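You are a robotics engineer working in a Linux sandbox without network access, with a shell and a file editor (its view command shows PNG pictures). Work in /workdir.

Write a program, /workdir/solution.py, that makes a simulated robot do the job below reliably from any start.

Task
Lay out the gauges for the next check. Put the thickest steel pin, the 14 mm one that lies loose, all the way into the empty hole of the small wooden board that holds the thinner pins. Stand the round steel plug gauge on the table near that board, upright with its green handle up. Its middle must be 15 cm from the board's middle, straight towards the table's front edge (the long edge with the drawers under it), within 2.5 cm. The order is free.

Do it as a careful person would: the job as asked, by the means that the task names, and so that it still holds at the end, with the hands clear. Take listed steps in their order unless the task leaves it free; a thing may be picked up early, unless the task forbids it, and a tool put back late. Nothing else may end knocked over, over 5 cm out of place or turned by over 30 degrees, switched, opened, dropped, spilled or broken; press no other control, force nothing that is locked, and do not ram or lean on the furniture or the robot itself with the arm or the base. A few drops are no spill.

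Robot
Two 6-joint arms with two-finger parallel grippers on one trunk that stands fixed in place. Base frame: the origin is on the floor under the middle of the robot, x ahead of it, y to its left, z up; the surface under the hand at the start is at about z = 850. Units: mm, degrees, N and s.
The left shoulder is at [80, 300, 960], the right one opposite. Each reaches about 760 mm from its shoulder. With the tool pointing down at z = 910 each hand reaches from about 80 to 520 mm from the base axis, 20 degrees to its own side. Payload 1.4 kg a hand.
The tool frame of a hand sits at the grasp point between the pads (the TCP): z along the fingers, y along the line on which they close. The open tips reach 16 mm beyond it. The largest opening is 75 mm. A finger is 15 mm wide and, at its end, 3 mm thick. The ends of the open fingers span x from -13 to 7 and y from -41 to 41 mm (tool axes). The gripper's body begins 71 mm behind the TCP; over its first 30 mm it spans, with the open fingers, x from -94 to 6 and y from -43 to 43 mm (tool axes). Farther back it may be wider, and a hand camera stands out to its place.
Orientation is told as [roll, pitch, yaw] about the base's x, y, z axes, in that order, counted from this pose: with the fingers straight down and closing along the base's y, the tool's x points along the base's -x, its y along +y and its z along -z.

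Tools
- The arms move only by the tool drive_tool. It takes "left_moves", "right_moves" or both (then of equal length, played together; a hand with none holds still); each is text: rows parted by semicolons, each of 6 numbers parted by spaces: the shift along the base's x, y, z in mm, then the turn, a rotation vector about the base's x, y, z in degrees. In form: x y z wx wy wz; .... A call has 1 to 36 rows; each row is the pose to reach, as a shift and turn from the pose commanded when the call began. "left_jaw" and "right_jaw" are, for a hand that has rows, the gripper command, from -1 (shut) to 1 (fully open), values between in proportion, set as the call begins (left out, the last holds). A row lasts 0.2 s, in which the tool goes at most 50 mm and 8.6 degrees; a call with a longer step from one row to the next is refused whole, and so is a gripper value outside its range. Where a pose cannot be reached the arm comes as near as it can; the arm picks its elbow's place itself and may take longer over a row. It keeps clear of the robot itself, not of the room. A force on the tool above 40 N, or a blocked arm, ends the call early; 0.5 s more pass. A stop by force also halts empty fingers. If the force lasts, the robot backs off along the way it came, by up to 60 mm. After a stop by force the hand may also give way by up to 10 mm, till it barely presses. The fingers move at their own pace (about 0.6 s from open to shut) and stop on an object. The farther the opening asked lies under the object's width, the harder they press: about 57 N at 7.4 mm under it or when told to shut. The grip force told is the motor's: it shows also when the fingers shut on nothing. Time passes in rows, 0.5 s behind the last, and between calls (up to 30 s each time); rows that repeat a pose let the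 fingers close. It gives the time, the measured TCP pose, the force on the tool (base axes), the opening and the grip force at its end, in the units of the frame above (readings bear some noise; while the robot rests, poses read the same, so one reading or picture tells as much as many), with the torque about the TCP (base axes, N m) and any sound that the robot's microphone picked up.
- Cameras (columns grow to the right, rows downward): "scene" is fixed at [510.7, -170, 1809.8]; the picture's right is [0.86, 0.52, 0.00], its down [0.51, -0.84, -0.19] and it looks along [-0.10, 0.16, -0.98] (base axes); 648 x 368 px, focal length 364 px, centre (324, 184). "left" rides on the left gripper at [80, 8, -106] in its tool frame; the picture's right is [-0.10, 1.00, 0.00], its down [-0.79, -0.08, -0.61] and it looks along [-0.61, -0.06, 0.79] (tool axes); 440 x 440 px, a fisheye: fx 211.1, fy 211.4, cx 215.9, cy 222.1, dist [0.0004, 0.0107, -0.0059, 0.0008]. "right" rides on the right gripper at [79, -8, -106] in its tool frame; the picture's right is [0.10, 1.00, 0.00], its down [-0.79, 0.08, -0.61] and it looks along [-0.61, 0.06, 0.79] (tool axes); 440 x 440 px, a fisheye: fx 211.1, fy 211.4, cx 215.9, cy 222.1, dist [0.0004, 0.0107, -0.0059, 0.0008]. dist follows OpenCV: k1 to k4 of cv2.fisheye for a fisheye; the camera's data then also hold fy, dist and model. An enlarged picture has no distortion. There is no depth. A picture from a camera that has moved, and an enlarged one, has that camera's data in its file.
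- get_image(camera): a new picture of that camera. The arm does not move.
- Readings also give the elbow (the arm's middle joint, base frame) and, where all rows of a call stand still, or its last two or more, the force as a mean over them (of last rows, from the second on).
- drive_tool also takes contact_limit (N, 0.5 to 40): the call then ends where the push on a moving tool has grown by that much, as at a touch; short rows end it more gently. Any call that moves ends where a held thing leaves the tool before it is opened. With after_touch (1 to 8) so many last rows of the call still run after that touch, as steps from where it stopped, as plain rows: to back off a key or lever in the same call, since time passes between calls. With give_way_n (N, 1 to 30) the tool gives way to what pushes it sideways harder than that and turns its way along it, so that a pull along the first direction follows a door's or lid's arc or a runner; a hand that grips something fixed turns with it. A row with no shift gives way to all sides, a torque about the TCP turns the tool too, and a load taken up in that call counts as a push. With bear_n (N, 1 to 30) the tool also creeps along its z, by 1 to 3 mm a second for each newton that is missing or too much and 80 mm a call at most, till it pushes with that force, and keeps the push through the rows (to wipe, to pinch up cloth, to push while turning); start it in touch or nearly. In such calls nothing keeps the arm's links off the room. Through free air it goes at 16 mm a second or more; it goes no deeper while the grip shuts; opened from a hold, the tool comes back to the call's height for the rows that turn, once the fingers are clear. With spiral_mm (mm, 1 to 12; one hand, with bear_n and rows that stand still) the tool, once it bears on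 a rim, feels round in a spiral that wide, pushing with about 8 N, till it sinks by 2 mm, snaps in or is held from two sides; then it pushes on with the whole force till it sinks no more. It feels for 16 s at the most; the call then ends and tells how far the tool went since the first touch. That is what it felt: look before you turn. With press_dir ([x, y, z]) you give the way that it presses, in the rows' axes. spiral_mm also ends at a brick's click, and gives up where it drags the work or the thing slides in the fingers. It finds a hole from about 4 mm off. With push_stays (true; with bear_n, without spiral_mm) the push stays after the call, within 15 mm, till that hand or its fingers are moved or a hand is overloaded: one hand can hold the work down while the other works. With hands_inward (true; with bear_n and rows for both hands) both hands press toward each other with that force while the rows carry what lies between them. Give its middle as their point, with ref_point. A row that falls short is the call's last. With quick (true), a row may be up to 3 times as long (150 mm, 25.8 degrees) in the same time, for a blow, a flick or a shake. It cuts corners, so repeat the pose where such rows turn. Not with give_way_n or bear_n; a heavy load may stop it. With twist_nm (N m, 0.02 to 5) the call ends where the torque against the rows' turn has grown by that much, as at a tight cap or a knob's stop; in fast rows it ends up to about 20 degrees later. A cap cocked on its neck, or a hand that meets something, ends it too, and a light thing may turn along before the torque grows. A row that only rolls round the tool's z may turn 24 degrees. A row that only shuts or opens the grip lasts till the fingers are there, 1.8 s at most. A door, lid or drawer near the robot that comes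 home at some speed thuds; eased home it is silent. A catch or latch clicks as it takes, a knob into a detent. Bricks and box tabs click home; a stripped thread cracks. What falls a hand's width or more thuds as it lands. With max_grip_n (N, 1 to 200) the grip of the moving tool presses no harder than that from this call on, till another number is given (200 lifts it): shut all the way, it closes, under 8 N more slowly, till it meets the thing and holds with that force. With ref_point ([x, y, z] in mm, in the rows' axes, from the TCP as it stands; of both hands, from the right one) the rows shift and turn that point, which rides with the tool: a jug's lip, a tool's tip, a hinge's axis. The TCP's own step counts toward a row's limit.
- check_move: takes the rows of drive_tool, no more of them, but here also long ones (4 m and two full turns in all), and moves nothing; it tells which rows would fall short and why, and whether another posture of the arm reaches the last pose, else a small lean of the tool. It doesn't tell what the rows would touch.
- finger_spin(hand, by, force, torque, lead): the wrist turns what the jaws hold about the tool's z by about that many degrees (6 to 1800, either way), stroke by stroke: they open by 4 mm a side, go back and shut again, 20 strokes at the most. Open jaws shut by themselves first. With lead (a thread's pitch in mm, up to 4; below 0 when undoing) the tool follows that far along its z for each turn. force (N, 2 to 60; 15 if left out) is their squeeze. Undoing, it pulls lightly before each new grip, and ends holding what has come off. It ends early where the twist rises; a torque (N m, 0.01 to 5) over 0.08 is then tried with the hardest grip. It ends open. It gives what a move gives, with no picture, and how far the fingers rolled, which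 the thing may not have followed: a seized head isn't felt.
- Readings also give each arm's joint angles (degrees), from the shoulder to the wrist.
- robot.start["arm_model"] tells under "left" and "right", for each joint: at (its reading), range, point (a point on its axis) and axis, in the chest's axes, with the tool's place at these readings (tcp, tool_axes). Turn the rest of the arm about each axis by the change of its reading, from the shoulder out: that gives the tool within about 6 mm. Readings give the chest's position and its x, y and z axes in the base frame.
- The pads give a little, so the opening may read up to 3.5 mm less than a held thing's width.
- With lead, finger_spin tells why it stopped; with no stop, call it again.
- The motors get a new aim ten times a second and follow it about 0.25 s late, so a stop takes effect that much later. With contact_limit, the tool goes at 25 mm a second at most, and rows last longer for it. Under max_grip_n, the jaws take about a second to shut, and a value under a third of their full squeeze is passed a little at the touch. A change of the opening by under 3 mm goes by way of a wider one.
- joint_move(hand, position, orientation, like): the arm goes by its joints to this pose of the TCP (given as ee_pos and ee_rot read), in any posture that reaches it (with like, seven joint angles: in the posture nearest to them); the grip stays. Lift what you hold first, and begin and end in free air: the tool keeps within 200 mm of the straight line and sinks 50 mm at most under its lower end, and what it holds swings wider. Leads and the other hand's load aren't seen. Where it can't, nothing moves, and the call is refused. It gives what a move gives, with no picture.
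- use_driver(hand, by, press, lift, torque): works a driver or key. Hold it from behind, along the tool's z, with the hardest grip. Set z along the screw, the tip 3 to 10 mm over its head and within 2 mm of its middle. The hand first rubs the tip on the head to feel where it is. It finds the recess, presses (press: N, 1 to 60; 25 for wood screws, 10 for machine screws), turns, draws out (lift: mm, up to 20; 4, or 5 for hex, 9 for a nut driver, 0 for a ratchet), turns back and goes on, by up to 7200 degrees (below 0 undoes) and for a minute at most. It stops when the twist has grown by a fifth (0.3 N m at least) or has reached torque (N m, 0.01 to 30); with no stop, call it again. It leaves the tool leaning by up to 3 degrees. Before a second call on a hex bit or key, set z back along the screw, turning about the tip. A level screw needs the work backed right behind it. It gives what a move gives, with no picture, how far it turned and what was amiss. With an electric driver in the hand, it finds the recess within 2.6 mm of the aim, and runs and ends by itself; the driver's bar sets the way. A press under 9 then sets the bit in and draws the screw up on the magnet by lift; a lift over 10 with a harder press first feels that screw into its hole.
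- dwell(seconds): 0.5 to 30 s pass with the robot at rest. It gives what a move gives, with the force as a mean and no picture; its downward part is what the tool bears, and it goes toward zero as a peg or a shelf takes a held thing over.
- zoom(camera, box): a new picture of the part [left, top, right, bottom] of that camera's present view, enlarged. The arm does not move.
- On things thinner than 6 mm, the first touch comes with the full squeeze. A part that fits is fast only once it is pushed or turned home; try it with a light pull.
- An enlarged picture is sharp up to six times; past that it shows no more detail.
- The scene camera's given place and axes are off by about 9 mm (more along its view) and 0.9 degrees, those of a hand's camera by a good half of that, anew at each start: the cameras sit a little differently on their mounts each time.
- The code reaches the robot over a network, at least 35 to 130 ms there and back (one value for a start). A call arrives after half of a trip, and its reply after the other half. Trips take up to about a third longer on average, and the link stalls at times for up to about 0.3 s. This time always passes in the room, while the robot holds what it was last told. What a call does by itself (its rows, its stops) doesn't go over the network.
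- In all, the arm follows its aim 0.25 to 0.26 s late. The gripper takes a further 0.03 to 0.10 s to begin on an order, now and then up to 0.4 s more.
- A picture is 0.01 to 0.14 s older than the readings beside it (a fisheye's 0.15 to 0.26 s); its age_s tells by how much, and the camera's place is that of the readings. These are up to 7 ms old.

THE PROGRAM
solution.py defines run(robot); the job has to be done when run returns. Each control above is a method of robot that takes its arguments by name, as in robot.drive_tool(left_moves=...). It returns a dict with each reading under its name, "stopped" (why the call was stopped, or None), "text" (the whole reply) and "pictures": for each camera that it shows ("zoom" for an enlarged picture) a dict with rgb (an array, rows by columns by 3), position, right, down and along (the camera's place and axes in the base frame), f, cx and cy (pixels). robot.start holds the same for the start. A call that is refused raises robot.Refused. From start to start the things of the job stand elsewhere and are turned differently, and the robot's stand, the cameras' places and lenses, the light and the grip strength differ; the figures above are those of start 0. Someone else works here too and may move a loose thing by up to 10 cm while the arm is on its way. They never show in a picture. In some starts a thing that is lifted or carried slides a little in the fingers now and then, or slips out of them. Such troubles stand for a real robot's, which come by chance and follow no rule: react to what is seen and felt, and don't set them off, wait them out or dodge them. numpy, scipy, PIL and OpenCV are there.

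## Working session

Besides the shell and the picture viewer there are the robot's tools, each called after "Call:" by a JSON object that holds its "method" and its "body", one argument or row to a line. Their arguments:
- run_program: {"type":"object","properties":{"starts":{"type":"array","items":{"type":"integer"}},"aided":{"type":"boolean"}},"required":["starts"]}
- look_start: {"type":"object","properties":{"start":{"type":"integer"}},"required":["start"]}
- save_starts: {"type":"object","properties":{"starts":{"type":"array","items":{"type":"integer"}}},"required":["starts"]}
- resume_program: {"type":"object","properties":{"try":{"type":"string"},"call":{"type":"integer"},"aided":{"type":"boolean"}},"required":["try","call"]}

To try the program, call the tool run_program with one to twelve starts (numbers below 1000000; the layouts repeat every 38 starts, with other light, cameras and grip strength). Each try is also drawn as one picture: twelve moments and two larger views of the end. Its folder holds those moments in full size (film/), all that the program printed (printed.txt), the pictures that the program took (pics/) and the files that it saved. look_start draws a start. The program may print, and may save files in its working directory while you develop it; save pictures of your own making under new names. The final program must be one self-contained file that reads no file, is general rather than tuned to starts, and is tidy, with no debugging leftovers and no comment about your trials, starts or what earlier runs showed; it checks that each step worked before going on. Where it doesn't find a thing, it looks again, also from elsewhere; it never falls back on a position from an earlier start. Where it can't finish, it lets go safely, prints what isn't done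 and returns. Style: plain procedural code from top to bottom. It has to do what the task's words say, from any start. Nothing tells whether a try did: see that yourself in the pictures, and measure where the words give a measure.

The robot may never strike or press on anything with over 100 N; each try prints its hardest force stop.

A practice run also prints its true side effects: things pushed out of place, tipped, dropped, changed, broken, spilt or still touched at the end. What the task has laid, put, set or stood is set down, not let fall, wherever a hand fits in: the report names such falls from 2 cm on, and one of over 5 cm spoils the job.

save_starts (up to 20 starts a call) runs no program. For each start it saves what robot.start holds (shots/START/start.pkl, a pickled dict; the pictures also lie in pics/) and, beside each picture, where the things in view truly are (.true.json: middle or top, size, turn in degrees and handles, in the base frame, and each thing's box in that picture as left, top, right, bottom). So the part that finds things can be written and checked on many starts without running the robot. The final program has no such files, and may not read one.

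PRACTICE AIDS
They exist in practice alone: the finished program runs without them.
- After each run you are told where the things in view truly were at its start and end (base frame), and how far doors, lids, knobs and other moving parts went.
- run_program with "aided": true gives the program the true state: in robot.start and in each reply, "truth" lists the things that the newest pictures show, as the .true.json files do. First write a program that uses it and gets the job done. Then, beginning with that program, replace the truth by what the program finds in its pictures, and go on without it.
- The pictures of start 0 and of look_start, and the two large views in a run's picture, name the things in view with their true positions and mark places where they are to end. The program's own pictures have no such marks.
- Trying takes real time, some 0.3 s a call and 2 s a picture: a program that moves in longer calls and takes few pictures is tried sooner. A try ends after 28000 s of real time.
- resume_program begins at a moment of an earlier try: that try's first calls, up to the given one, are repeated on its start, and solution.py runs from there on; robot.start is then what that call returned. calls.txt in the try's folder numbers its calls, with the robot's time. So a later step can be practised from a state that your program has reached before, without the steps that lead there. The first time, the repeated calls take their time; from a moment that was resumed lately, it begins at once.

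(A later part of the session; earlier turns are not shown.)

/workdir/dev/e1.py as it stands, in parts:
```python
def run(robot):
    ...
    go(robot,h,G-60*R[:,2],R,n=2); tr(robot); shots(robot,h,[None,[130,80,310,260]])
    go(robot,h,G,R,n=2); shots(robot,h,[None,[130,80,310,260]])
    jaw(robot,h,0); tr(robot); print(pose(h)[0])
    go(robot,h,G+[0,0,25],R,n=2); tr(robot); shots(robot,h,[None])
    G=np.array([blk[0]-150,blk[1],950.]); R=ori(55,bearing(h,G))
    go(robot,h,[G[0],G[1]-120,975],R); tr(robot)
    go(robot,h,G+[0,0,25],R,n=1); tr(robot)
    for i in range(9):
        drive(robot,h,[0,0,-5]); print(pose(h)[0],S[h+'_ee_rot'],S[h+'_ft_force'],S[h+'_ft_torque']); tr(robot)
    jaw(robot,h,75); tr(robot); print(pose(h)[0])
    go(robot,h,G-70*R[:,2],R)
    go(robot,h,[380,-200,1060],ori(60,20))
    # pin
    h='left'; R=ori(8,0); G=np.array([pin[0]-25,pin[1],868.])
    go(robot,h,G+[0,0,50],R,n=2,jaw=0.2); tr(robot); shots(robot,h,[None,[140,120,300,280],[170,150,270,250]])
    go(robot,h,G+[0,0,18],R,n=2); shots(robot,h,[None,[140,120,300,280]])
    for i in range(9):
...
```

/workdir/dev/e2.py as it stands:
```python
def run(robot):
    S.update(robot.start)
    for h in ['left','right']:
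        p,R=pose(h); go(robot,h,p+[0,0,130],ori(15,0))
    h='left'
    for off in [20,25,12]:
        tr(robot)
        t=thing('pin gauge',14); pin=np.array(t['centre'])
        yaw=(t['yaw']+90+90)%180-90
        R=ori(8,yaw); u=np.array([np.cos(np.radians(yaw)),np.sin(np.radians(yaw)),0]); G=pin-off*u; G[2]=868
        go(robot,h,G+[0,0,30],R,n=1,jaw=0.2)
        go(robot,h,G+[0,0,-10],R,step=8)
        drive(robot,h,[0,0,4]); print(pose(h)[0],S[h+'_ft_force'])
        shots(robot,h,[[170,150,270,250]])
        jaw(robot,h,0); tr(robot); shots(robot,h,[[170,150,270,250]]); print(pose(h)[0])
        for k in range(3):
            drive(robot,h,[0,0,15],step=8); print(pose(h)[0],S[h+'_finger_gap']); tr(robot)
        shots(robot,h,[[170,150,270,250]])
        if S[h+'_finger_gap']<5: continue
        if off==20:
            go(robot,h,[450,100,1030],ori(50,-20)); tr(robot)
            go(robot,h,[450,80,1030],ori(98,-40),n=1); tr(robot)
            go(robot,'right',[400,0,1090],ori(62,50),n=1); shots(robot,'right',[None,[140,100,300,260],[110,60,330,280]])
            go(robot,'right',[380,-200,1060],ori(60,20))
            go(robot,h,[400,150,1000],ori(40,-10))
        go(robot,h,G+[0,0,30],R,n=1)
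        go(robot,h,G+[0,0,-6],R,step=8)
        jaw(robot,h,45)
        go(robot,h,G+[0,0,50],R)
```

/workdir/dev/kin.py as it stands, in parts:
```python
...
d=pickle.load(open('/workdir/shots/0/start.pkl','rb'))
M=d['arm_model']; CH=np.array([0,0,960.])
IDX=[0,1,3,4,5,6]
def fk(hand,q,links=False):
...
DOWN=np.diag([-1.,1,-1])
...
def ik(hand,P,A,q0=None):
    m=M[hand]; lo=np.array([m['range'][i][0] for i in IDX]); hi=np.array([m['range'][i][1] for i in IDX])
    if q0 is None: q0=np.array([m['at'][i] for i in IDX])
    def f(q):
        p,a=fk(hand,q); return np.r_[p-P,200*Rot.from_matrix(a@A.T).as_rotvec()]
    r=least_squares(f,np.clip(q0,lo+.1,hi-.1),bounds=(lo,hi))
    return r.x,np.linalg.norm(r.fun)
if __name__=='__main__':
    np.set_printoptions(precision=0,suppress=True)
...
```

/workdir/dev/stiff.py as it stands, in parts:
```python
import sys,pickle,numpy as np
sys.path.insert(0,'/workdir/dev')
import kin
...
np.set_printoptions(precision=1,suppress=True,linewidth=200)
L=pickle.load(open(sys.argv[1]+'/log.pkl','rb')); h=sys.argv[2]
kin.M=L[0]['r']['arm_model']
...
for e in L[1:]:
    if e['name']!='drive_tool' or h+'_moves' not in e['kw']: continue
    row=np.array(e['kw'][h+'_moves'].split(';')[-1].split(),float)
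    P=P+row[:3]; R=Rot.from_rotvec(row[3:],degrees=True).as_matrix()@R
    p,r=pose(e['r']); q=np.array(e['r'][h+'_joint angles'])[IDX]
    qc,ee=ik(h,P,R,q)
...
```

View /workdir/pics/a.png

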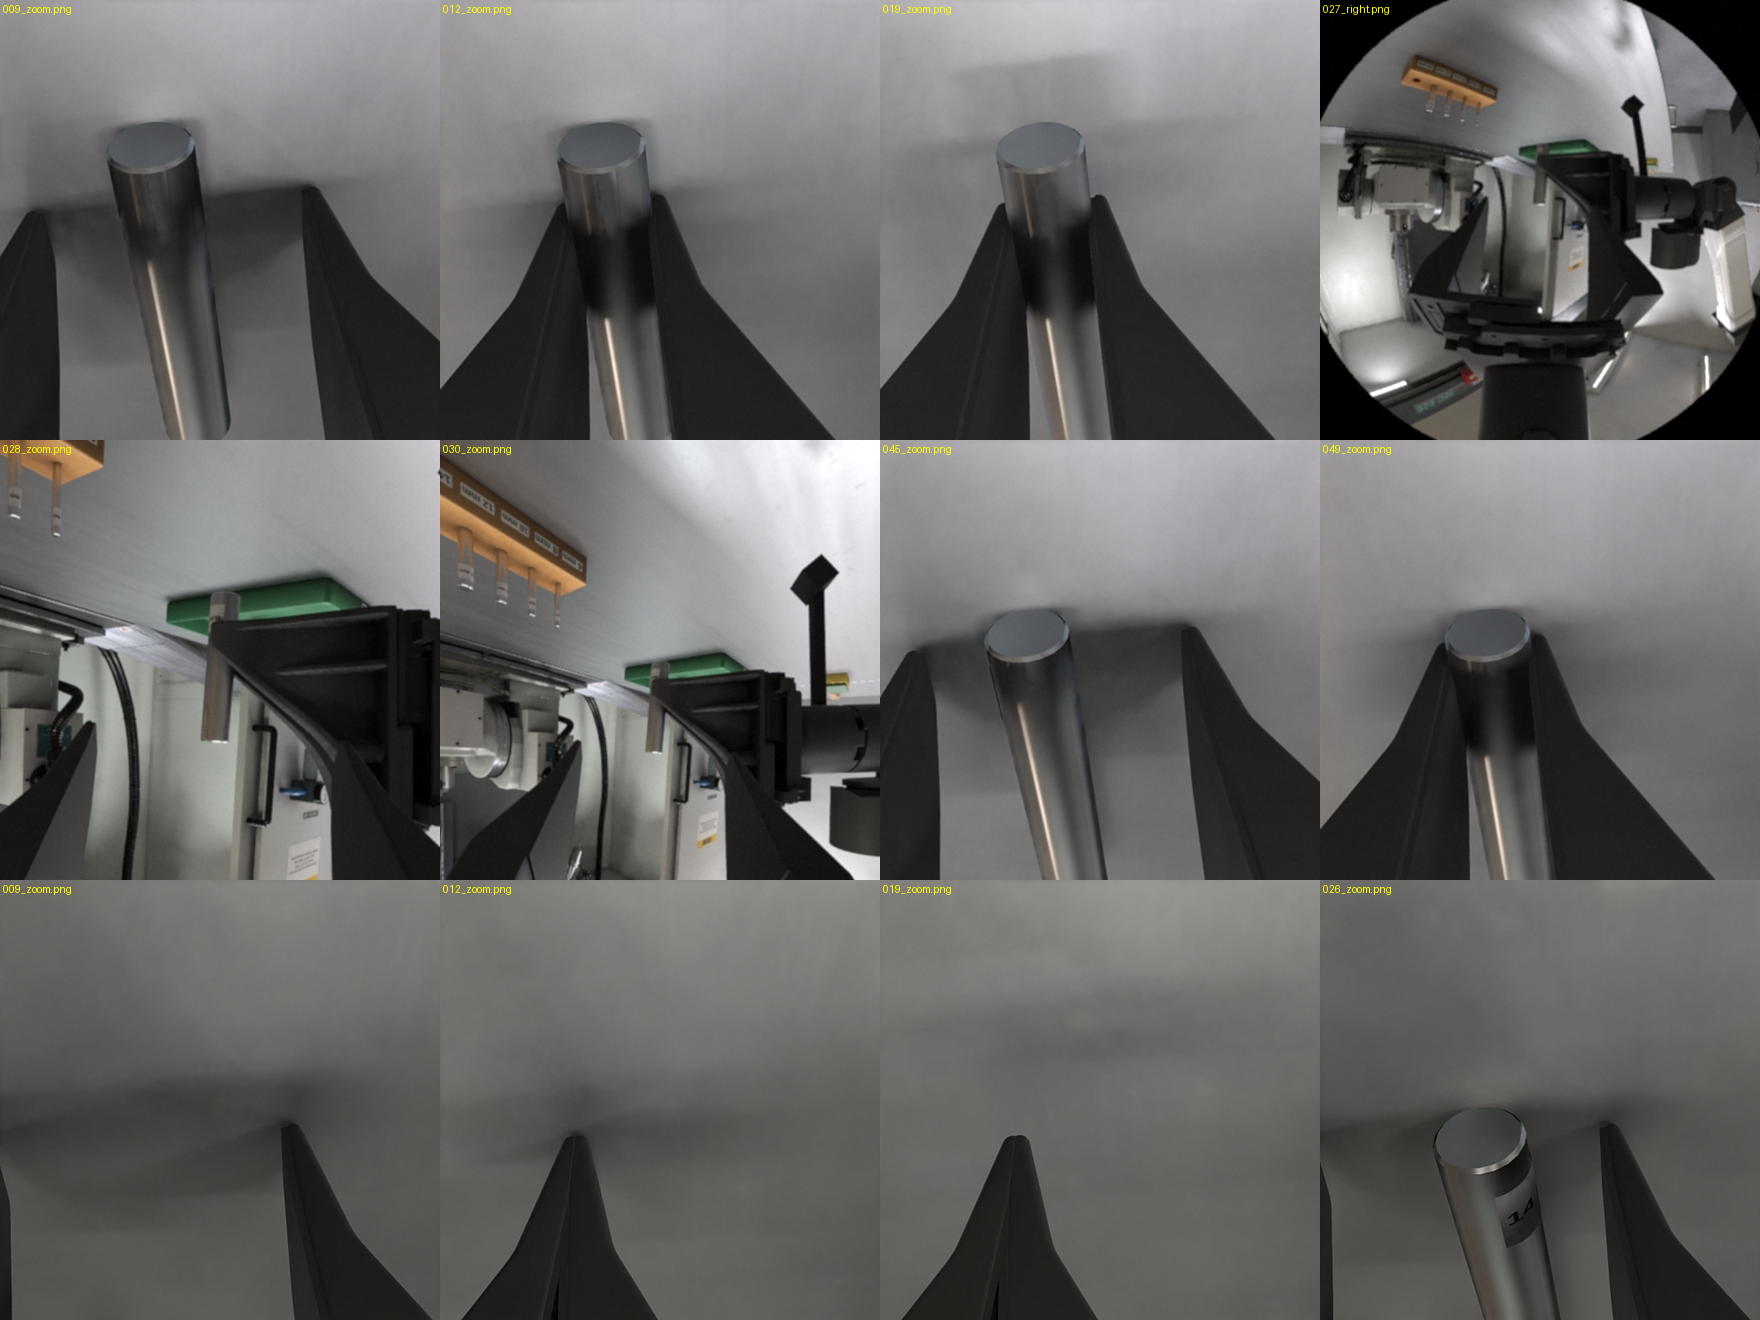

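```bash
cd /workdir; cat > dev/stiff2.py <<'E'
import sys,pickle,numpy as np
sys.path.insert(0,'/workdir/dev')
import kin
from kin import *
import matplotlib; matplotlib.use('Agg'); import matplotlib.pyplot as plt
np.set_printoptions(precision=2,suppress=True,linewidth=200)
fig,ax=plt.subplots(2,6,figsize=(20,7))
for run,h in [('005_start0','left'),('005_start2','left'),('004_start0','right'),('004_start0','left')]:
    L=pickle.load(open('runs/'+run+'/log.pkl','rb')); kin.M=L[0]['r']['arm_model']
    def pose(r): return np.array(r[h+'_ee_pos']),Rot.from_euler('xyz',r[h+'_ee_rot'],degrees=True).as_matrix()@DOWN
    P,R=pose(L[0]['r']); D=[];T=[];MV=[]; qp=ik(h,P,R)[0]
    for e in L[1:]:
        if e['name']!='drive_tool' or h+'_moves' not in e['kw']: continue
        if e['r']['stopped']: break
        row=np.array(e['kw'][h+'_moves'].split(';')[-1].split(),float)
        P=P+row[:3]; R=Rot.from_rotvec(row[3:],degrees=True).as_matrix()@R
        p,r=pose(e['r']); q=np.array(e['r'][h+'_joint angles'])[IDX]; q=ik(h,p,r,q)[0]
        qc,ee=ik(h,P,R,q)
        pf,rf=fk(h,q); J=[]
        for i in range(6):
            a,b=fk(h,q+np.eye(6)[i]*0.01); J.append(np.r_[(a-pf)/1000,Rot.from_matrix(b@rf.T).as_rotvec()]/np.radians(.01))
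        tau=np.array(J)@np.r_[e['r'][h+'_ft_force'],e['r'][h+'_ft_torque']]
        D.append(qc-q);T.append(tau);MV.append(q-qp); qp=q
    D=np.array(D);T=np.array(T);MV=np.array(MV)
    for i in range(6):
        k=np.polyfit(np.radians(D[:,i]),-T[:,i],1); print(run,h,i,k,'res deg',np.degrees(np.std(-T[:,i]-np.polyval(k,np.radians(D[:,i])))/k[0]).round(2))
        ax[0,i].plot(D[:,i],-T[:,i],'.'); ax[1,i].plot(np.arcsinh(MV[:,i]*3),D[:,i],'.'); ax[1,i].set_ylim(-2,2); ax[1,i].grid(True)
plt.tight_layout(); plt.savefig('pics/a.png',dpi=80)
E
python3 dev/stiff2.py
```

```text
Traceback (most recent call last):
  File "/workdir/dev/stiff2.py", line 5, in <module>
    import matplotlib; matplotlib.use('Agg'); import matplotlib.pyplot as plt
    ^^^^^^^^^^^^^^^^^
ModuleNotFoundError: No module named 'matplotlib'
```

```bash
cd /workdir; python3 - <<'E'
s=open('dev/stiff2.py').read()
s=s.replace("import matplotlib; matplotlib.use('Agg'); import matplotlib.pyplot as plt\n","").replace("fig,ax=plt.subplots(2,6,figsize=(20,7))\n","").replace("plt.tight_layout(); plt.savefig('pics/a.png',dpi=80)\n","")
i=s.index("        k=np.polyfit")
s=s[:i]+'''        k=np.polyfit(np.radians(D[:,i]),-T[:,i],1); up=MV[:,i]>1.0; dn=MV[:,i]<-1.0
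        f=lambda m:'%5.2f+-%.2f(%d)'%(D[m,i].mean(),D[m,i].std(),m.sum()) if m.any() else '-'
        print(run,h,i,k,'res deg',np.degrees(np.std(-T[:,i]-np.polyval(k,np.radians(D[:,i])))/k[0]).round(2),'lag after +move',f(up),'-move',f(dn))
'''
open('dev/stiff2.py','w').write(s)
E
python3 dev/stiff2.py
```

```text
005_start0 left 0 [32.05  0.05] res deg 0.38 lag after +move  0.04+-0.00(1) -move -
005_start0 left 1 [63.65 -0.19] res deg 1.22 lag after +move  0.12+-0.67(9) -move -0.00+-0.53(5)
005_start0 left 2 [68.7  -0.17] res deg 1.24 lag after +move  0.41+-0.89(8) -move -0.31+-0.97(15)
005_start0 left 3 [-35.16  -0.38] res deg -2.2 lag after +move  0.19+-0.67(13) -move -0.50+-0.65(9)
005_start0 left 4 [ 7.19 -0.04] res deg 0.8 lag after +move -0.70+-0.86(2) -move -0.44+-0.00(1)
005_start0 left 5 [5.99 0.03] res deg 0.99 lag after +move  0.13+-0.00(1) -move -0.41+-0.00(1)
005_start2 left 0 [11.14  0.04] res deg 1.38 lag after +move  0.11+-0.15(3) -move -0.22+-0.09(2)
005_start2 left 1 [43.33 -0.09] res deg 1.05 lag after +move  0.72+-0.30(11) -move -0.52+-0.40(6)
005_start2 left 2 [74.97  0.08] res deg 0.63 lag after +move  0.44+-0.51(11) -move -0.79+-0.18(15)
005_start2 left 3 [-19.12  -0.1 ] res deg -2.1 lag after +move  0.35+-0.26(15) -move -0.70+-0.55(13)
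005_start2 left 4 [-1.59 -0.03] res deg -4.14 lag after +move  0.10+-0.15(3) -move -0.28+-0.05(2)
005_start2 left 5 [11.09  0.02] res deg 0.36 lag after +move  0.25+-0.09(3) -move -0.19+-0.22(3)
004_start0 right 0 [52.27 -0.01] res deg 0.24 lag after +move  0.23+-0.04(3) -move -
004_start0 right 1 [83.02 -0.04] res deg 0.57 lag after +move -0.53+-1.43(3) -move -1.45+-1.60(3)
004_start0 right 2 [96.01  0.03] res deg 0.63 lag after +move -0.65+-1.37(3) -move -1.79+-1.36(6)
004_start0 right 3 [16.93  0.08] res deg 2.66 lag after +move -0.97+-1.31(3) -move -2.48+-3.37(4)
004_start0 right 4 [ 9.33 -0.04] res deg 0.74 lag after +move  0.56+-0.21(2) -move -1.31+-0.00(1)
004_start0 right 5 [7.82 0.02] res deg 0.28 lag after +move  0.08+-0.18(2) -move  0.04+-0.00(1)
004_start0 left 0 [32.16  0.06] res deg 0.32 lag after +move  0.13+-0.05(2) -move -
004_start0 left 1 [110.39   1.14] res deg 0.38 lag after +move -0.27+-0.02(2) -move -0.42+-0.00(1)
004_start0 left 2 [97.64 -0.5 ] res deg 0.36 lag after +move  0.50+-0.16(2) -move -0.36+-0.26(2)
004_start0 left 3 [-13.21  -0.21] res deg -2.55 lag after +move  0.17+-0.17(2) -move -0.13+-0.06(2)
004_start0 left 4 [ 3.62 -0.01] res deg 1.63 lag after +move -0.84+-1.14(2) -move -0.12+-0.00(1)
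004_start0 left 5 [10.8   0.02] res deg 0.41 lag after +move  0.45+-0.00(1) -move -
```

```bash
cd /workdir/dev; cat > logwrap.py <<'E'


# ---- development logging ----
import pickle as _pk, sys as _sys, time as _time
_NOTES = []
def dbg(*a):
    _NOTES.append('%3d ' % LOG.n + ' '.join(str(np.round(x, 2)) if isinstance(x, (float, np.floating, np.ndarray)) else str(x) for x in a))
class _Log:
    def __init__(s, robot):
        s._r = robot; s.start = robot.start; s.Refused = robot.Refused; s.log = []; s.n = 0; s.truth = robot.start.get('truth')
        s._add('start', {}, robot.start)
    def _add(s, name, kw, r):
        f = _sys._getframe(2); st = []
        while f and len(st) < 8:
            st.append(f.f_code.co_name); f = f.f_back
        e = {k: v for k, v in r.items() if k not in ('pictures',)}
        e['pictures'] = {c: {a: (b if a != 'rgb' else cv2.imencode('.png', b[..., ::-1])[1]) for a, b in p.items()} for c, p in r.get('pictures', {}).items()}
        s.log.append(dict(n=s.n, name=name, kw=kw, r=e, stack=st, tag=globals().get('TAG')))
        if r.get('truth'): s.truth = r['truth']
        if r.get('stopped') and name != 'start': dbg('STOPPED', r['stopped'])
    def __getattr__(s, name):
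        fn = getattr(s._r, name)
        def call(**kw):
            s.n += 1
            r = fn(**kw); s._add(name, kw, r); return r
        return call
def thing(name, size=None):
    for t in LOG.truth or []:
        if t['name'] == name and (size is None or t['size'][0] == size): return t
def tr(*names):
    for n in names or ('pin',):
        t = {'pin': thing('pin gauge', 14), 'plug': thing('plug gauge'), 'board': thing('pin gauge block')}[n]
        if t: dbg('   TRUE', n, t['centre'], 'yaw', t['yaw'], 'tilt', t['tilt'])
_run = run
def run(robot):
    np.set_printoptions(precision=2, suppress=True, linewidth=200)
    L = _Log(robot); globals()['LOG'] = L; del _NOTES[:]
    try:
        _run(L)
    except Exception:
        import traceback
        _NOTES.append(traceback.format_exc()); raise
    finally:
        _pk.dump(L.log, open('log.pkl', 'wb')); open('notes.txt', 'w').write('\n'.join(_NOTES) + '\n')
E
cat > arm.py <<'E'
import cv2
import numpy as np
from scipy.spatial.transform import Rotation

UP = np.array([0.0, 0.0, 1.0])
TOOL_DOWN = np.diag([-1.0, 1.0, -1.0])
JOINTS = [0, 1, 3, 4, 5, 6]
STIFFNESS = np.array([80.0, 80.0, 80.0, 10.0, 10.0, 10.0])
STICTION = np.radians([0.18, 0.5, 0.5, 0.35, 0.18, 0.18])
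STATE = {}


def rotation(vector):
    return cv2.Rodrigues(np.asarray(vector, float))[0]


def turn_between(start, end):
    return Rotation.from_matrix(end @ start.T).as_rotvec()


def attitude(pitch, yaw, roll=0.0):
    return Rotation.from_euler('xyz', [roll, -pitch, yaw], degrees=True).as_matrix() @ TOOL_DOWN


def tool_pose(hand):
    axes = Rotation.from_euler('xyz', STATE[hand + '_ee_rot'], degrees=True).as_matrix() @ TOOL_DOWN
    return np.array(STATE[hand + '_ee_pos'], float), axes


def forward(hand, joints):
    model = STATE['arm_model'][hand]
    axes, shift = np.array(STATE['chest axes'], float).T, np.array(STATE['chest position'], float)
    lines = []
    for angle, index in zip(joints, JOINTS):
        axis, point = np.array(model['axis'][index]), np.array(model['point'][index])
        lines.append((axes @ axis, axes @ point + shift))
        turn = rotation(axis / np.linalg.norm(axis) * (angle - np.radians(model['at'][index])))
        shift = shift + axes @ (point - turn @ point)
        axes = axes @ turn
    place = axes @ np.array(model['tcp']) + shift
    directions, points = np.array(lines).transpose(1, 0, 2)
    jacobian = np.vstack([np.cross(directions, place - points).T, directions.T])
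    return place, axes @ np.array(model['tool_axes']).T, jacobian


def inverse(hand, place, axes, joints):
    low, high = np.radians(np.array(STATE['arm_model'][hand]['range'])[JOINTS]).T
    low[2] = max(low[2], np.radians(16))
    weight = np.array([1, 1, 1, 200, 200, 200.0])
    for _ in range(40):
        now, now_axes, jacobian = forward(hand, joints)
        miss = weight * np.r_[place - now, turn_between(now_axes, axes)]
        if np.linalg.norm(miss) < 0.02:
            break
        scaled = weight[:, None] * jacobian
        step = np.linalg.solve(scaled.T @ scaled + 25 * np.eye(6), scaled.T @ miss)
        joints = np.clip(joints + step * min(1, 0.4 / np.abs(step).max()), low, high)
    return joints, np.linalg.norm(miss)


def joints_now(hand):
    return inverse(hand, *tool_pose(hand), np.radians(np.array(STATE[hand + '_joint angles'])[JOINTS]))[0]


def sag(hand, joints, load):
    return forward(hand, joints)[2][2] * 0.001 * load / STIFFNESS


def send(robot, hand, rows, **options):
    options[hand + '_moves'] = '; '.join(' '.join('%.2f' % value for value in row) for row in rows)
    reply = robot.drive_tool(**options)
    STATE.update(reply)
    return reply['stopped']


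def move(robot, hand, path, speed=25.0, load=None, **options):
    """Follow a list of (place, axes); the aim leads by the joints' sag and friction."""
    start = joints = joints_now(hand)
    old_load = STATE[hand + ' load']
    load = old_load if load is None else load
    lead = old_lead = STATE[hand + ' lead']
    poses = [tool_pose(hand)] + [(np.array(place, float), axes) for place, axes in path]
    spans = [max(np.linalg.norm(b[0] - a[0]) / speed, np.linalg.norm(turn_between(a[1], b[1])) / np.radians(5.5), 1e-3)
             for a, b in zip(poses, poses[1:])]
    marks = np.r_[0, np.cumsum(spans)]
    count = int(np.ceil(marks[-1] * 1.25 + abs(load - old_load) / 2 + 0.5))
    share = np.arange(1, count + 1) / count
    share = 0.6 * share + 0.2 * (1 - np.cos(np.pi * share))
    aims = [forward(hand, joints + sag(hand, joints, old_load) + lead)[:2]]
    for part in share:
        leg = min(np.searchsorted(marks, part * marks[-1]) - 1, len(spans) - 1)
        along = (part * marks[-1] - marks[leg]) / spans[leg]
        (a, a_axes), (b, b_axes) = poses[leg:leg + 2]
        following, miss = inverse(hand, a + along * (b - a), rotation(along * turn_between(a_axes, b_axes)) @ a_axes, joints)
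        lead = np.clip(lead + 8 * (following - joints), -STICTION, STICTION)
        joints = following
        aims.append(forward(hand, joints + sag(hand, joints, old_load + part * (load - old_load)) + lead)[:2])
    stopped = None
    for first in range(0, count, 36):
        origin, origin_axes = aims[first]
        rows = [np.r_[place - origin, np.degrees(turn_between(origin_axes, axes))] for place, axes in aims[first + 1:first + 37]]
        stopped = send(robot, hand, rows, **options)
        if stopped:
            break
    STATE[hand + ' load'] = 0.0 if stopped else load
    STATE[hand + ' lead'] = np.zeros(6) if stopped else np.clip(lead + joints - joints_now(hand), -STICTION, STICTION)
    return stopped


def miss(hand, place, axes):
    now, now_axes = tool_pose(hand)
    return place - now, np.degrees(turn_between(now_axes, axes))


def settle(robot, hand, place, axes, within=1.5, tries=4):
    for _ in range(tries):
        shift, turn = miss(hand, place, axes)
        if np.linalg.norm(shift) < within and np.linalg.norm(turn) < 1.0:
            break
        if move(robot, hand, [(place, axes)], speed=8):
            break


def set_jaws(robot, hand, opening, **options):
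    options[hand + '_jaw'] = max(-1.0, min(1.0, opening / 37.5 - 1))
    send(robot, hand, np.zeros((1, 6)), **options)
    return STATE[hand + '_finger_gap']


def bearing(hand, place):
    base = STATE['arm_model'][hand]['point'][0]
    return np.degrees(np.arctan2(place[1] - base[1], place[0] - base[0]))


def begin(robot):
    STATE.clear()
    STATE.update(robot.start)
    for hand in ('left', 'right'):
        STATE[hand + ' load'], STATE[hand + ' lead'] = 0.0, np.zeros(6)

E
cat > e3.py <<'E'
def go(robot,h,P,R,n=0,**kw):
    P=np.array(P,float)
    move(robot,h,[(P,R)],**kw); dbg(h,'go',P,*miss(h,P,R))
    for i in range(n):
        move(robot,h,[(P,R)],speed=8); dbg('      ',*miss(h,P,R))
def run(robot):
    begin(robot)
    for h in ['left','right']:
        p,R=tool_pose(h); go(robot,h,p+[0,0,130],attitude(15,0))
    h='right'; G=np.array([630,-34,1060.]); R=attitude(64,25)
    go(robot,h,G,R,n=3)
    for d in [(0,0,-20),(3,0,0),(0,2,0),(-2,0,0),(0,-1,0),(1,0,0),(0,0,-5),(0,0,-5),(0,0,5),(-1,1,0)]:
        G=G+d; dbg(d); go(robot,h,G,R,n=2,speed=8)
    h='left'; G=np.array([415,150,900.]); R=attitude(8,0)
    go(robot,h,G,R,n=2)
    for d in [(3,0,0),(0,2,0),(-5,0,0),(0,0,-20),(0,0,30)]:
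        G=G+d; dbg(d); go(robot,h,G,R,n=1,speed=8)
E
cat arm.py e3.py logwrap.py > ../solution.py
```

```text
(no output)
```

Call:
{"method": "run_program", "body": {
  "starts": [4],
  "aided": true
}}

```text
start 4: the program ran to its end; ended at 51 s after 49 calls; force stops 0; side effects: none; picture: runs/006_start4/film.png
truly, at the start (base frame, mm): pin gauge middle [435.0, 150.0, 857.0], turned -90.0 degrees; 14 mm hole top [630.0, -34.0, 858.0], turned -90.0 degrees; plug gauge middle [570.0, -233.0, 912.0], turned 15.0 degrees; loading table top [690.0, 271.0, 850.0], turned -90.0 degrees; tool holder middle [380.0, -505.0, 937.0], turned -90.0 degrees; tool holder rack middle [485.0, -505.0, 881.0], turned 0.0 degrees; tool holder middle [520.0, -505.0, 945.0], turned -90.0 degrees; tool holder middle [590.0, -505.0, 949.0], turned -90.0 degrees; right table drawer middle [482.0, -60.0, 726.0], slid to 0.0 (shut 0.0, open 320.0); pin gauge middle [630.0, 94.0, 893.0], turned -90.0 degrees; pin gauge middle [630.0, 62.0, 893.0], turned -90.0 degrees; left table drawer middle [482.0, 590.0, 726.0], slid to 0.0 (shut 0.0, open 320.0); pin gauge middle [630.0, 30.0, 893.0], turned -90.0 degrees; pin gauge block middle [630.0, 30.0, 865.0], turned -90.0 degrees; pin gauge middle [630.0, -2.0, 893.0], turned -90.0 degrees; bronze sleeve middle [825.0, -350.0, 877.0], turned -70.0 degrees
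truly, at the end (base frame, mm): pin gauge middle [435.0, 150.0, 857.0], turned -90.0 degrees; 14 mm hole top [630.0, -34.0, 858.0], turned -90.0 degrees; plug gauge middle [570.0, -233.0, 912.0], turned 15.0 degrees; loading table top [690.0, 271.0, 850.0], turned -90.0 degrees; pin gauge middle [630.0, -2.0, 893.0], turned -90.0 degrees; pin gauge middle [630.0, 30.0, 893.0], turned -90.0 degrees; pin gauge middle [630.0, 62.0, 893.0], turned -90.0 degrees; pin gauge block middle [630.0, 30.0, 865.0], turned -90.0 degrees; pin gauge middle [630.0, 94.0, 893.0], turned -90.0 degrees; right table drawer middle [482.0, -60.0, 726.0], slid to 0.0 (shut 0.0, open 320.0); bronze sleeve middle [830.0, -260.0, 877.0], turned -90.0 degrees; bronze sleeve middle [825.0, -350.0, 877.0], turned -70.0 degrees
truly, parts that move: right table drawer slides from 0 (shut) to 320 (open) mm: 0 at the start, 0 to 0 on the way, 0 at the end; left table drawer slides from 0 (shut) to 320 (open) mm: 0 at the start, 0 to 0 on the way, 0 at the end
```

```bash
cd /workdir; cat $(ls -d runs/* | tail -1)/notes.txt
```

```text
  1 left go [ 397.3  302.5 1015.6] [-0.2 -0.4  0.2] [ 0.  -0.2  0. ]
  2 right go [ 398.  -297.1 1014.5] [ 0.6 -0.6  0.6] [ 0.  -0.2 -0.1]
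  3 right go [ 630.  -34. 1060.] [ 0.3  0.1 -2. ] [-0.2   0.13  0.13]
  4        [-1.  -0.2 -3.3] [-0.17  0.47 -0.01]
  5        [-0.1  0.3  2.6] [ 0.   -0.22 -0.08]
  6        [ 1.1 -0.4 -1.8] [ 0.04 -0.2  -0.09]
  6 (0, 0, -20)
  7 right go [ 630.  -34. 1040.] [-1.   1.1  5.2] [ 0.29 -0.53  0.09]
  8        [ 1.  -0.4  3.9] [ 0.21 -0.34 -0.01]
  9        [-0.3  0.8 -2. ] [-0.    0.11  0.09]
  9 (3, 0, 0)
 10 right go [ 633.  -34. 1040.] [ 1.8  1.  -5.4] [-0.17  0.25 -0.09]
 11        [-0.5 -2.1 -4.6] [-0.34  0.62 -0.19]
 12        [-0.6  0.5  3.9] [ 0.37 -0.16  0.24]
 12 (0, 2, 0)
 13 right go [ 633.  -32. 1040.] [ 0.8 -0.2  1.8] [ 0.25 -0.32 -0.32]
 14        [ 0.8 -0.4  0.6] [ 0.08 -0.18 -0.2 ]
 15        [-0.2  1.3  1. ] [ 0.16 -0.14  0.08]
 15 (-2, 0, 0)
 16 right go [ 631.  -32. 1040.] [-1.4  0.8  5.9] [ 0.17 -0.36  0.1 ]
 17        [-1.  -0.4  2.7] [ 0.08 -0.18  0.1 ]
 18        [ 0.3 -0.1  1.6] [ 0.04 -0.2  -0.09]
 18 (0, -1, 0)
 19 right go [ 631.  -33. 1040.] [-0.5  1.3 -0.2] [-0.17  0.25  0.11]
 20        [ 0.  -1.2 -3.5] [-0.17  0.47 -0.01]
 21        [ 1.2 -0.2  2.5] [ 0.04 -0.2   0.01]
 21 (1, 0, 0)
 22 right go [ 632.  -33. 1040.] [ 0.1  0.9 -3.6] [-0.12  0.16  0.21]
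 23        [ 2.  -1.1  1.9] [ 0.   -0.22 -0.08]
 24        [0.7 0.5 2.2] [-0.04 -0.24 -0.07]
 24 (0, 0, -5)
 25 right go [ 632.  -33. 1035.] [ 0.  -0.1  0.5] [ 0.28  0.02 -0.26]
 26        [ 0.3 -1.   1. ] [ 0.36 -0.05 -0.07]
 27        [-0.5  0.5  2.2] [ 0.24  0.   -0.05]
 27 (0, 0, -5)
 28 right go [ 632.  -33. 1030.] [ 0.9 -1.4  3.9] [-0.12 -0.16  0.04]
 29        [ 0.2 -0.4  2.1] [-0.2  -0.09  0.05]
 30        [-0.6  0.7 -1.6] [-0.04  0.09  0.1 ]
 30 (0, 0, 5)
 31 right go [ 632.  -33. 1035.] [ 0.  -1.5 -3.7] [-0.25  0.22 -0.27]
 32        [-0.3  0.3 -2. ] [0.12 0.06 0.17]
 33        [0.4 1.  4.2] [ 0.09 -0.29  0.21]
 33 (-1, 1, 0)
 34 right go [ 631.  -32. 1035.] [ 0.2 -0.9 -0.7] [-0.08  0.07 -0.29]
 35        [ 0.1 -0.7  1.1] [ 0.   -0.11 -0.09]
 36        [0.4 0.6 2.7] [ 0.09 -0.29 -0.09]
 37 left go [415. 150. 900.] [ 0.7  0.6 -0.1] [ 0.1  -0.    0.21]
 38        [-0.1 -0.9  0.5] [ 0.1  -0.4  -0.09]
 39        [-0.4  0.1  0.7] [-0.1   0.   -0.01]
 39 (3, 0, 0)
 40 left go [418. 150. 900.] [ 0.3 -0.5 -0.3] [-0.1  -0.3  -0.21]
 41        [0.  0.5 0.6] [-0.1   0.    0.19]
 41 (0, 2, 0)
 42 left go [418. 152. 900.] [0.5 0.4 2. ] [-0.2  -0.1   0.07]
 43        [ 0.2 -0.2 -1.1] [ 0.1  -0.3   0.01]
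 43 (-5, 0, 0)
 44 left go [413. 152. 900.] [-0.4 -0.3 -1.3] [0.3  0.2  0.14]
 45        [ 0.7 -0.3 -1. ] [-0.1  -0.   -0.21]
 45 (0, 0, -20)
 46 left go [413. 152. 880.] [ 0.3 -0.2 -2. ] [-0.   0.2 -0.3]
 47        [ 0.2 -1.   1.6] [-0.2  -0.2   0.07]
 47 (0, 0, 30)
 48 left go [413. 152. 910.] [0.7 0.5 2.9] [-0.1  -0.7   0.09]
 49        [-1.1 -0.6 -1.9] [ 0.3   0.5  -0.26]
```

```bash
cd /workdir/dev; python3 - <<'E'
s=open('arm.py').read()
s=s.replace("count = int(np.ceil(marks[-1] * 1.25 + abs(load - old_load) / 2 + 0.5))","count = int(np.ceil(marks[-1] * 1.25 + abs(load - old_load) / 2 + 4))")
open('arm.py','w').write(s)
E
cat > look.py <<'E'

def project(camera, points):
    offset = np.asarray(points, float) - camera['position']
    depth = np.maximum(offset @ camera['along'], 1e-3)
    return np.stack([camera['cx'] + camera['f'] * (offset @ camera['right']) / depth,
                     camera['cy'] + camera['f'] * (offset @ camera['down']) / depth], -1)


def hand_camera(hand):
    start = STATE['first'][hand]
    place, axes = tool_pose(hand)
    return {k: (place + axes @ v if k == 'position' else axes @ v) for k, v in start.items()}


def zoom_on(robot, name, points, margin):
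    lens = STATE['lens'][name]
    if name == 'scene':
        pixels = project(lens, points)
        pad = margin * lens['f'] / np.linalg.norm(np.mean(points, 0) - lens['position'])
    else:
        cam = hand_camera(name)
        offset = np.asarray(points, float) - cam['position']
        x, y, z = offset @ cam['right'], offset @ cam['down'], offset @ cam['along']
        angle = np.arctan2(np.hypot(x, y), z)
        pixels = np.c_[x, y] * (lens['f'] * angle / np.hypot(x, y))[:, None] + [lens['cx'], lens['cy']]
        pad = margin * lens['f'] / np.linalg.norm(offset.mean(0))
    size = np.array(lens['rgb'].shape[1::-1])
    low, high = np.clip(pixels.min(0) - pad, 0, size - 20), np.clip(pixels.max(0) + pad, 20, size)
    return robot.zoom(camera=name, box=[int(v) for v in np.r_[low, high]])['pictures']['zoom']


def begin_cameras(robot):
    STATE['lens'] = robot.start['pictures']
    STATE['first'] = {}
    for hand in ('left', 'right'):
        place, axes = tool_pose(hand)
        lens = STATE['lens'][hand]
        STATE['first'][hand] = {k: axes.T @ (lens[k] - place if k == 'position' else lens[k]) for k in ('position', 'right', 'down', 'along')}

E
cat > e4.py <<'E'
def go(robot,h,P,R,n=0,**kw):
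    P=np.array(P,float)
    move(robot,h,[(P,R)],**kw); dbg(h,'go',P,*miss(h,P,R))
    for i in range(n):
        move(robot,h,[(P,R)],speed=8); dbg('      ',*miss(h,P,R))
def true(robot,n='pin'):
    robot.get_image(camera='scene'); tr(n)
    t={'pin':thing('pin gauge',14),'plug':thing('plug gauge'),'board':thing('pin gauge block')}[n]
    return np.array(t['centre']),t
def tag(t): globals()['TAG']=t
def run(robot):
    begin(robot); begin_cameras(robot)
    for h,s in [('left',1),('right',-1)]:
        p,R=tool_pose(h); move(robot,h,[(p+[0,0,120],R),((300,s*370,1090),attitude(35,s*15))])
    tag('scene')
    for P in [(450,150,850),(520,-170,850),(630,30,850)]:
        zoom_on(robot,'scene',[P],190)
    # plug
    h='right'; plug,_=true(robot,'plug'); board,_=true(robot,'board')
    for k in range(2):
        G=np.array([plug[0],plug[1],952.]); R=attitude(52,bearing(h,G))
        move(robot,h,[(G-90*R[:,2]+[0,0,30],R),(G-55*R[:,2],R)]); tag('plug')
        zoom_on(robot,h,[(G[0],G[1],850),(G[0],G[1],975)],45)
        p2,_=true(robot,'plug')
        if np.linalg.norm(p2-plug)<5: break
        plug=p2; go(robot,h,G-90*R[:,2]+[0,0,30],R)
    go(robot,h,G,R,speed=12); zoom_on(robot,h,[(G[0],G[1],850),(G[0],G[1],975)],40)
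    dbg(set_jaws(robot,h,0)); true(robot,'plug')
    go(robot,h,G+[0,0,15],R,load=9.5,speed=8); true(robot,'plug'); dbg(STATE[h+'_ft_force'])
    G2=np.array([board[0]-150,board[1],952.]); R2=attitude(52,bearing(h,G2)); M=np.array([G2[0],min(G[1]+60,G2[1]-60),967])
    move(robot,h,[(M,attitude(52,bearing(h,M))),(G2+[0,0,15],R2)],speed=15); dbg(*miss(h,G2+[0,0,15],R2)); true(robot,'plug')
    go(robot,h,G2,R2,speed=8); true(robot,'plug')
    go(robot,h,G2,R2,speed=8,load=0); true(robot,'plug')
    set_jaws(robot,h,75); dbg(*miss(h,G2,R2)); true(robot,'plug')
    move(robot,h,[(G2-70*R2[:,2],R2),((330,-250,1080),attitude(50,10))])
    # pin
    h='left'; tag('pin')
    for k in range(3):
        pin,t=true(robot); yaw=(t['yaw']+180)%180-90
        R=attitude(8,yaw); u=np.array([np.cos(np.radians(yaw)),np.sin(np.radians(yaw)),0]); G=pin-22*u; G[2]=866
        move(robot,h,[(G+[0,0,100],R),(G+[0,0,35],R)],left_jaw=0.2)
        zoom_on(robot,h,[pin-35*u,pin+35*u],30)
        if np.linalg.norm(true(robot)[0]-pin)>4: continue
        go(robot,h,G-[0,0,3],R,speed=8); zoom_on(robot,h,[pin-35*u,pin+35*u],22); dbg(STATE[h+'_ft_force'])
        dbg(set_jaws(robot,h,0)); go(robot,h,G+[0,0,35],R,speed=10,load=.83); true(robot)
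        if STATE[h+'_finger_gap']>10: break
    zoom_on(robot,h,[pin-35*u+[0,0,35],pin+35*u+[0,0,35]],15)
    H=np.array([board[0]-150,board[1]+70,1040.]); RL=attitude(98,bearing(h,H)-10); RR=attitude(64,bearing('right',H)+5)
    tag('hand')
    go(robot,'right',H+[0,0,25]-45*RR[:,2],RR,right_jaw=0.3); zoom_on(robot,'right',[H-[0,0,35],H+[0,0,35]],25)
    move(robot,h,[(G+[0,0,120],attitude(30,0)),(H-[0,0,22]-70*RL[:,2],RL),(H-[0,0,22]-10*RL[:,2],RL)]); pin,t=true(robot)
    zoom_on(robot,'right',[H-[0,0,35],H+[0,0,35]],25); robot.get_image(camera='left')
    h='right'; G=pin+[0,0,25]
    go(robot,h,G,RR,speed=10,n=1); zoom_on(robot,'right',[H-[0,0,35],H+[0,0,35]],15)
    dbg(set_jaws(robot,h,0)); true(robot); dbg(set_jaws(robot,'left',45)); true(robot)
    STATE['left load']=0; STATE['right load']=.83
    p,r=tool_pose('left'); go(robot,'left',p-80*r[:,2],r); pin,t=true(robot)
    p,r=tool_pose(h); dbg('in hand',r.T@(pin-p),STATE['right_finger_gap'])
    zoom_on(robot,'right',[pin-[0,0,35],pin+[0,0,35]],12)
    board,_=true(robot,'board'); hole=np.array([board[0],board[1]-64,880.])
    R=attitude(64,bearing(h,hole)); off=-R@(r.T@(pin-p))
    G=hole+[0,0,35+12]+off; tag('hole')
    move(robot,h,[(G+[0,0,90],R),(G,R)]); pin,t=true(robot)
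    RL=attitude(25,-50); C=hole+[0,0,20]-210*(RL@STATE['first']['left']['along']); PL=C-RL@STATE['first']['left']['position']
    move(robot,'left',[(PL+[0,0,60],RL),(PL,RL)]); dbg('left',PL,*miss('left',PL,RL))
    for k in range(2):
        robot.get_image(camera='right'); zoom_on(robot,'right',[hole,hole+[0,0,70],hole+[0,40,-30]],22); zoom_on(robot,'right',[hole,hole+[0,0,20]],14)
        robot.get_image(camera='left'); zoom_on(robot,'left',[hole,hole+[0,0,70],hole+[0,150,-30]],30); zoom_on(robot,'left',[hole,hole+[0,0,60]],15)
        pin,t=true(robot)
        G=tool_pose(h)[0]+hole+[0,0,35+6]-pin; go(robot,h,G,R,n=1,speed=8)
    true(robot)
    r=robot.drive_tool(right_moves='0 0 0 0 0 0;0 0 0 0 0 0',bear_n=10,spiral_mm=5,press_dir=[0,0,-1]); STATE.update(r); dbg(r['text'][:50],r['text'][-600:],tool_pose(h)[0]); true(robot); tr('board')
    zoom_on(robot,'right',[hole,hole+[0,0,70],hole+[0,40,-30]],22);zoom_on(robot,'left',[hole,hole+[0,0,60]],15)
    set_jaws(robot,h,28); true(robot); tr('board')
    p,r=tool_pose(h); go(robot,h,p-60*r[:,2],r,speed=10); true(robot); tr('board','plug')
    zoom_on(robot,'right',[hole,hole+[0,0,70],hole+[0,40,-30]],22)
E
cat arm.py look.py e4.py logwrap.py > ../solution.py
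```

```text
(no output)
```

Call:
{"method": "run_program", "body": {
  "starts": [4],
  "aided": true
}}

```text
start 4: the program crashed; ended at 9 s after 7 calls; force stops 0; side effects: none; picture: runs/007_start4/film.png
truly, at the start (base frame, mm): pin gauge middle [435.0, 150.0, 857.0], turned -90.0 degrees; 14 mm hole top [630.0, -34.0, 858.0], turned -90.0 degrees; plug gauge middle [570.0, -233.0, 912.0], turned 15.0 degrees; loading table top [690.0, 271.0, 850.0], turned -90.0 degrees; tool holder middle [380.0, -505.0, 937.0], turned -90.0 degrees; tool holder rack middle [485.0, -505.0, 881.0], turned 0.0 degrees; tool holder middle [520.0, -505.0, 945.0], turned -90.0 degrees; tool holder middle [590.0, -505.0, 949.0], turned -90.0 degrees; right table drawer middle [482.0, -60.0, 726.0], slid to 0.0 (shut 0.0, open 320.0); pin gauge middle [630.0, 94.0, 893.0], turned -90.0 degrees; pin gauge middle [630.0, 62.0, 893.0], turned -90.0 degrees; left table drawer middle [482.0, 590.0, 726.0], slid to 0.0 (shut 0.0, open 320.0); pin gauge middle [630.0, 30.0, 893.0], turned -90.0 degrees; pin gauge block middle [630.0, 30.0, 865.0], turned -90.0 degrees; pin gauge middle [630.0, -2.0, 893.0], turned -90.0 degrees; bronze sleeve middle [825.0, -350.0, 877.0], turned -70.0 degrees
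truly, at the end (base frame, mm): pin gauge middle [435.0, 150.0, 857.0], turned -90.0 degrees; 14 mm hole top [630.0, -34.0, 858.0], turned -90.0 degrees; plug gauge middle [570.0, -233.0, 912.0], turned 15.0 degrees; loading table top [690.0, 271.0, 850.0], turned -90.0 degrees; tool holder middle [380.0, -505.0, 937.0], turned -90.0 degrees; tool holder middle [520.0, -505.0, 945.0], turned -90.0 degrees; tool holder rack middle [485.0, -505.0, 881.0], turned 0.0 degrees; tool holder middle [590.0, -505.0, 949.0], turned -90.0 degrees
truly, parts that move: right table drawer slides from 0 (shut) to 320 (open) mm: 0 at the start, 0 to 0 on the way, 0 at the end; left table drawer slides from 0 (shut) to 320 (open) mm: 0 at the start, 0 to 0 on the way, 0 at the end
Traceback (most recent call last):
  File "solution.py", line 294, in run
    _run(L)
    ~~~~^^^
  File "solution.py", line 198, in run
    h='right'; plug,_=true(robot,'plug'); board,_=true(robot,'board')
                                                  ~~~~^^^^^^^^^^^^^^^
  File "solution.py", line 188, in true
    return np.array(t['centre']),t
                    ~^^^^^^^^^^
TypeError: 'NoneType' object is not subscriptable
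```

```bash
cd /workdir; cat $(ls -d runs/* | tail -1)/notes.txt | cut -c1-400
```

```text
  6    TRUE plug [570.0, -233.0, 912.0] yaw 15.0 tilt 0
Traceback (most recent call last):
  File "solution.py", line 294, in run
    _run(L)
    ~~~~^^^
  File "solution.py", line 198, in run
    h='right'; plug,_=true(robot,'plug'); board,_=true(robot,'board')
                                                  ~~~~^^^^^^^^^^^^^^^
  File "solution.py", line 188, in true
    return np.array(t['centre']),t
                    ~^^^^^^^^^^
TypeError: 'NoneType' object is not subscriptable
```

```bash
cd /workdir; cat > dev/show.py <<'E'
import sys,pickle,cv2,numpy as np,glob
def load(run):
    return pickle.load(open(sorted(glob.glob('/workdir/runs/'+run+'*'))[-1]+'/log.pkl','rb'))
def pics(L):
    for e in L:
        for c,p in e['r']['pictures'].items():
            p=dict(p); p['rgb']=cv2.imdecode(p['rgb'],1)[...,::-1].copy(); yield e,c,p
def sheet(ims,cols,out='/workdir/pics/a.png',scale=1):
    w=max(i.shape[1] for i,_ in ims); h=max(i.shape[0] for i,_ in ims)
    W=np.zeros((h*((len(ims)+cols-1)//cols),w*cols,3),np.uint8)
    for k,(i,t) in enumerate(ims):
        y,x=k//cols*h,k%cols*w; W[y:y+i.shape[0],x:x+i.shape[1]]=i
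        cv2.putText(W,t,(x+3,y+14),0,.5,(255,255,0),1,cv2.LINE_AA)
    if scale!=1: W=cv2.resize(W,None,fx=scale,fy=scale,interpolation=cv2.INTER_AREA)
    cv2.imwrite(out,W[...,::-1])
if __name__=='__main__':
    L=load(sys.argv[1]); cols=int(sys.argv[2]); sel=sys.argv[3]
    ims=[(p['rgb'],'%d %s'%(e['n'],e['kw'].get('camera',c))) for e,c,p in pics(L) if eval(sel,dict(n=e['n'],cam=e['kw'].get('camera',c),name=e['name'],tag=e['tag'],stack=e['stack']))]
    sheet(ims,cols,scale=float(sys.argv[4]) if len(sys.argv)>4 else 1); print(len(ims))
E
python3 dev/show.py 007 2 "2<n<7"
```

```text
4
```

View /workdir/pics/a.png

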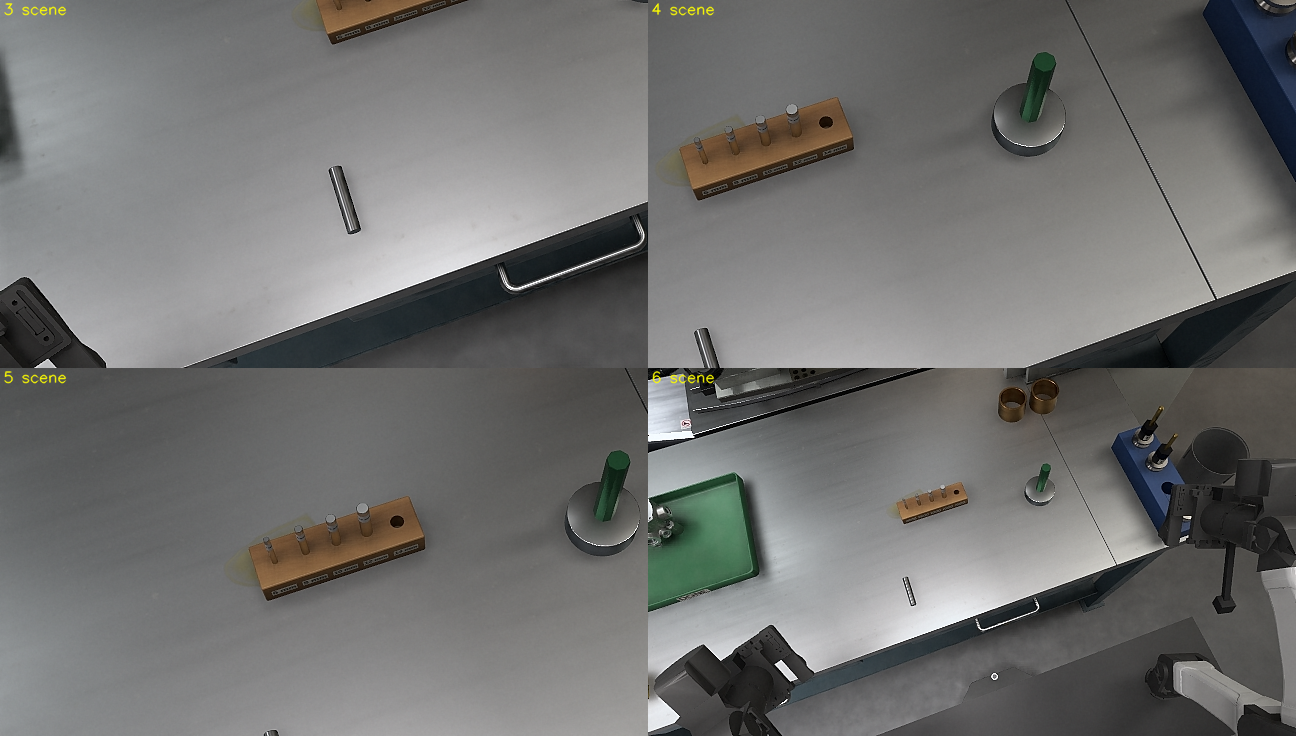

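```bash
cd /workdir/dev; python3 - <<'E'
s=open('logwrap.py').read()
s=s.replace("s.truth = robot.start.get('truth')","s.truth = {}")
s=s.replace("        if r.get('truth'): s.truth = r['truth']\n","        for t in r.get('truth') or []: s.truth[t['name'], str(t.get('size'))] = dict(t, n=s.n)\n")
s=s.replace("for t in LOG.truth or []:","for t in LOG.truth.values():")
s=s.replace("'tilt', t['tilt'])","'tilt', t['tilt'], '' if t['n'] == LOG.n else '(old %d)' % t['n'])")
open('logwrap.py','w').write(s)
E
cat arm.py look.py e4.py logwrap.py > ../solution.py
```

```text
(no output)
```

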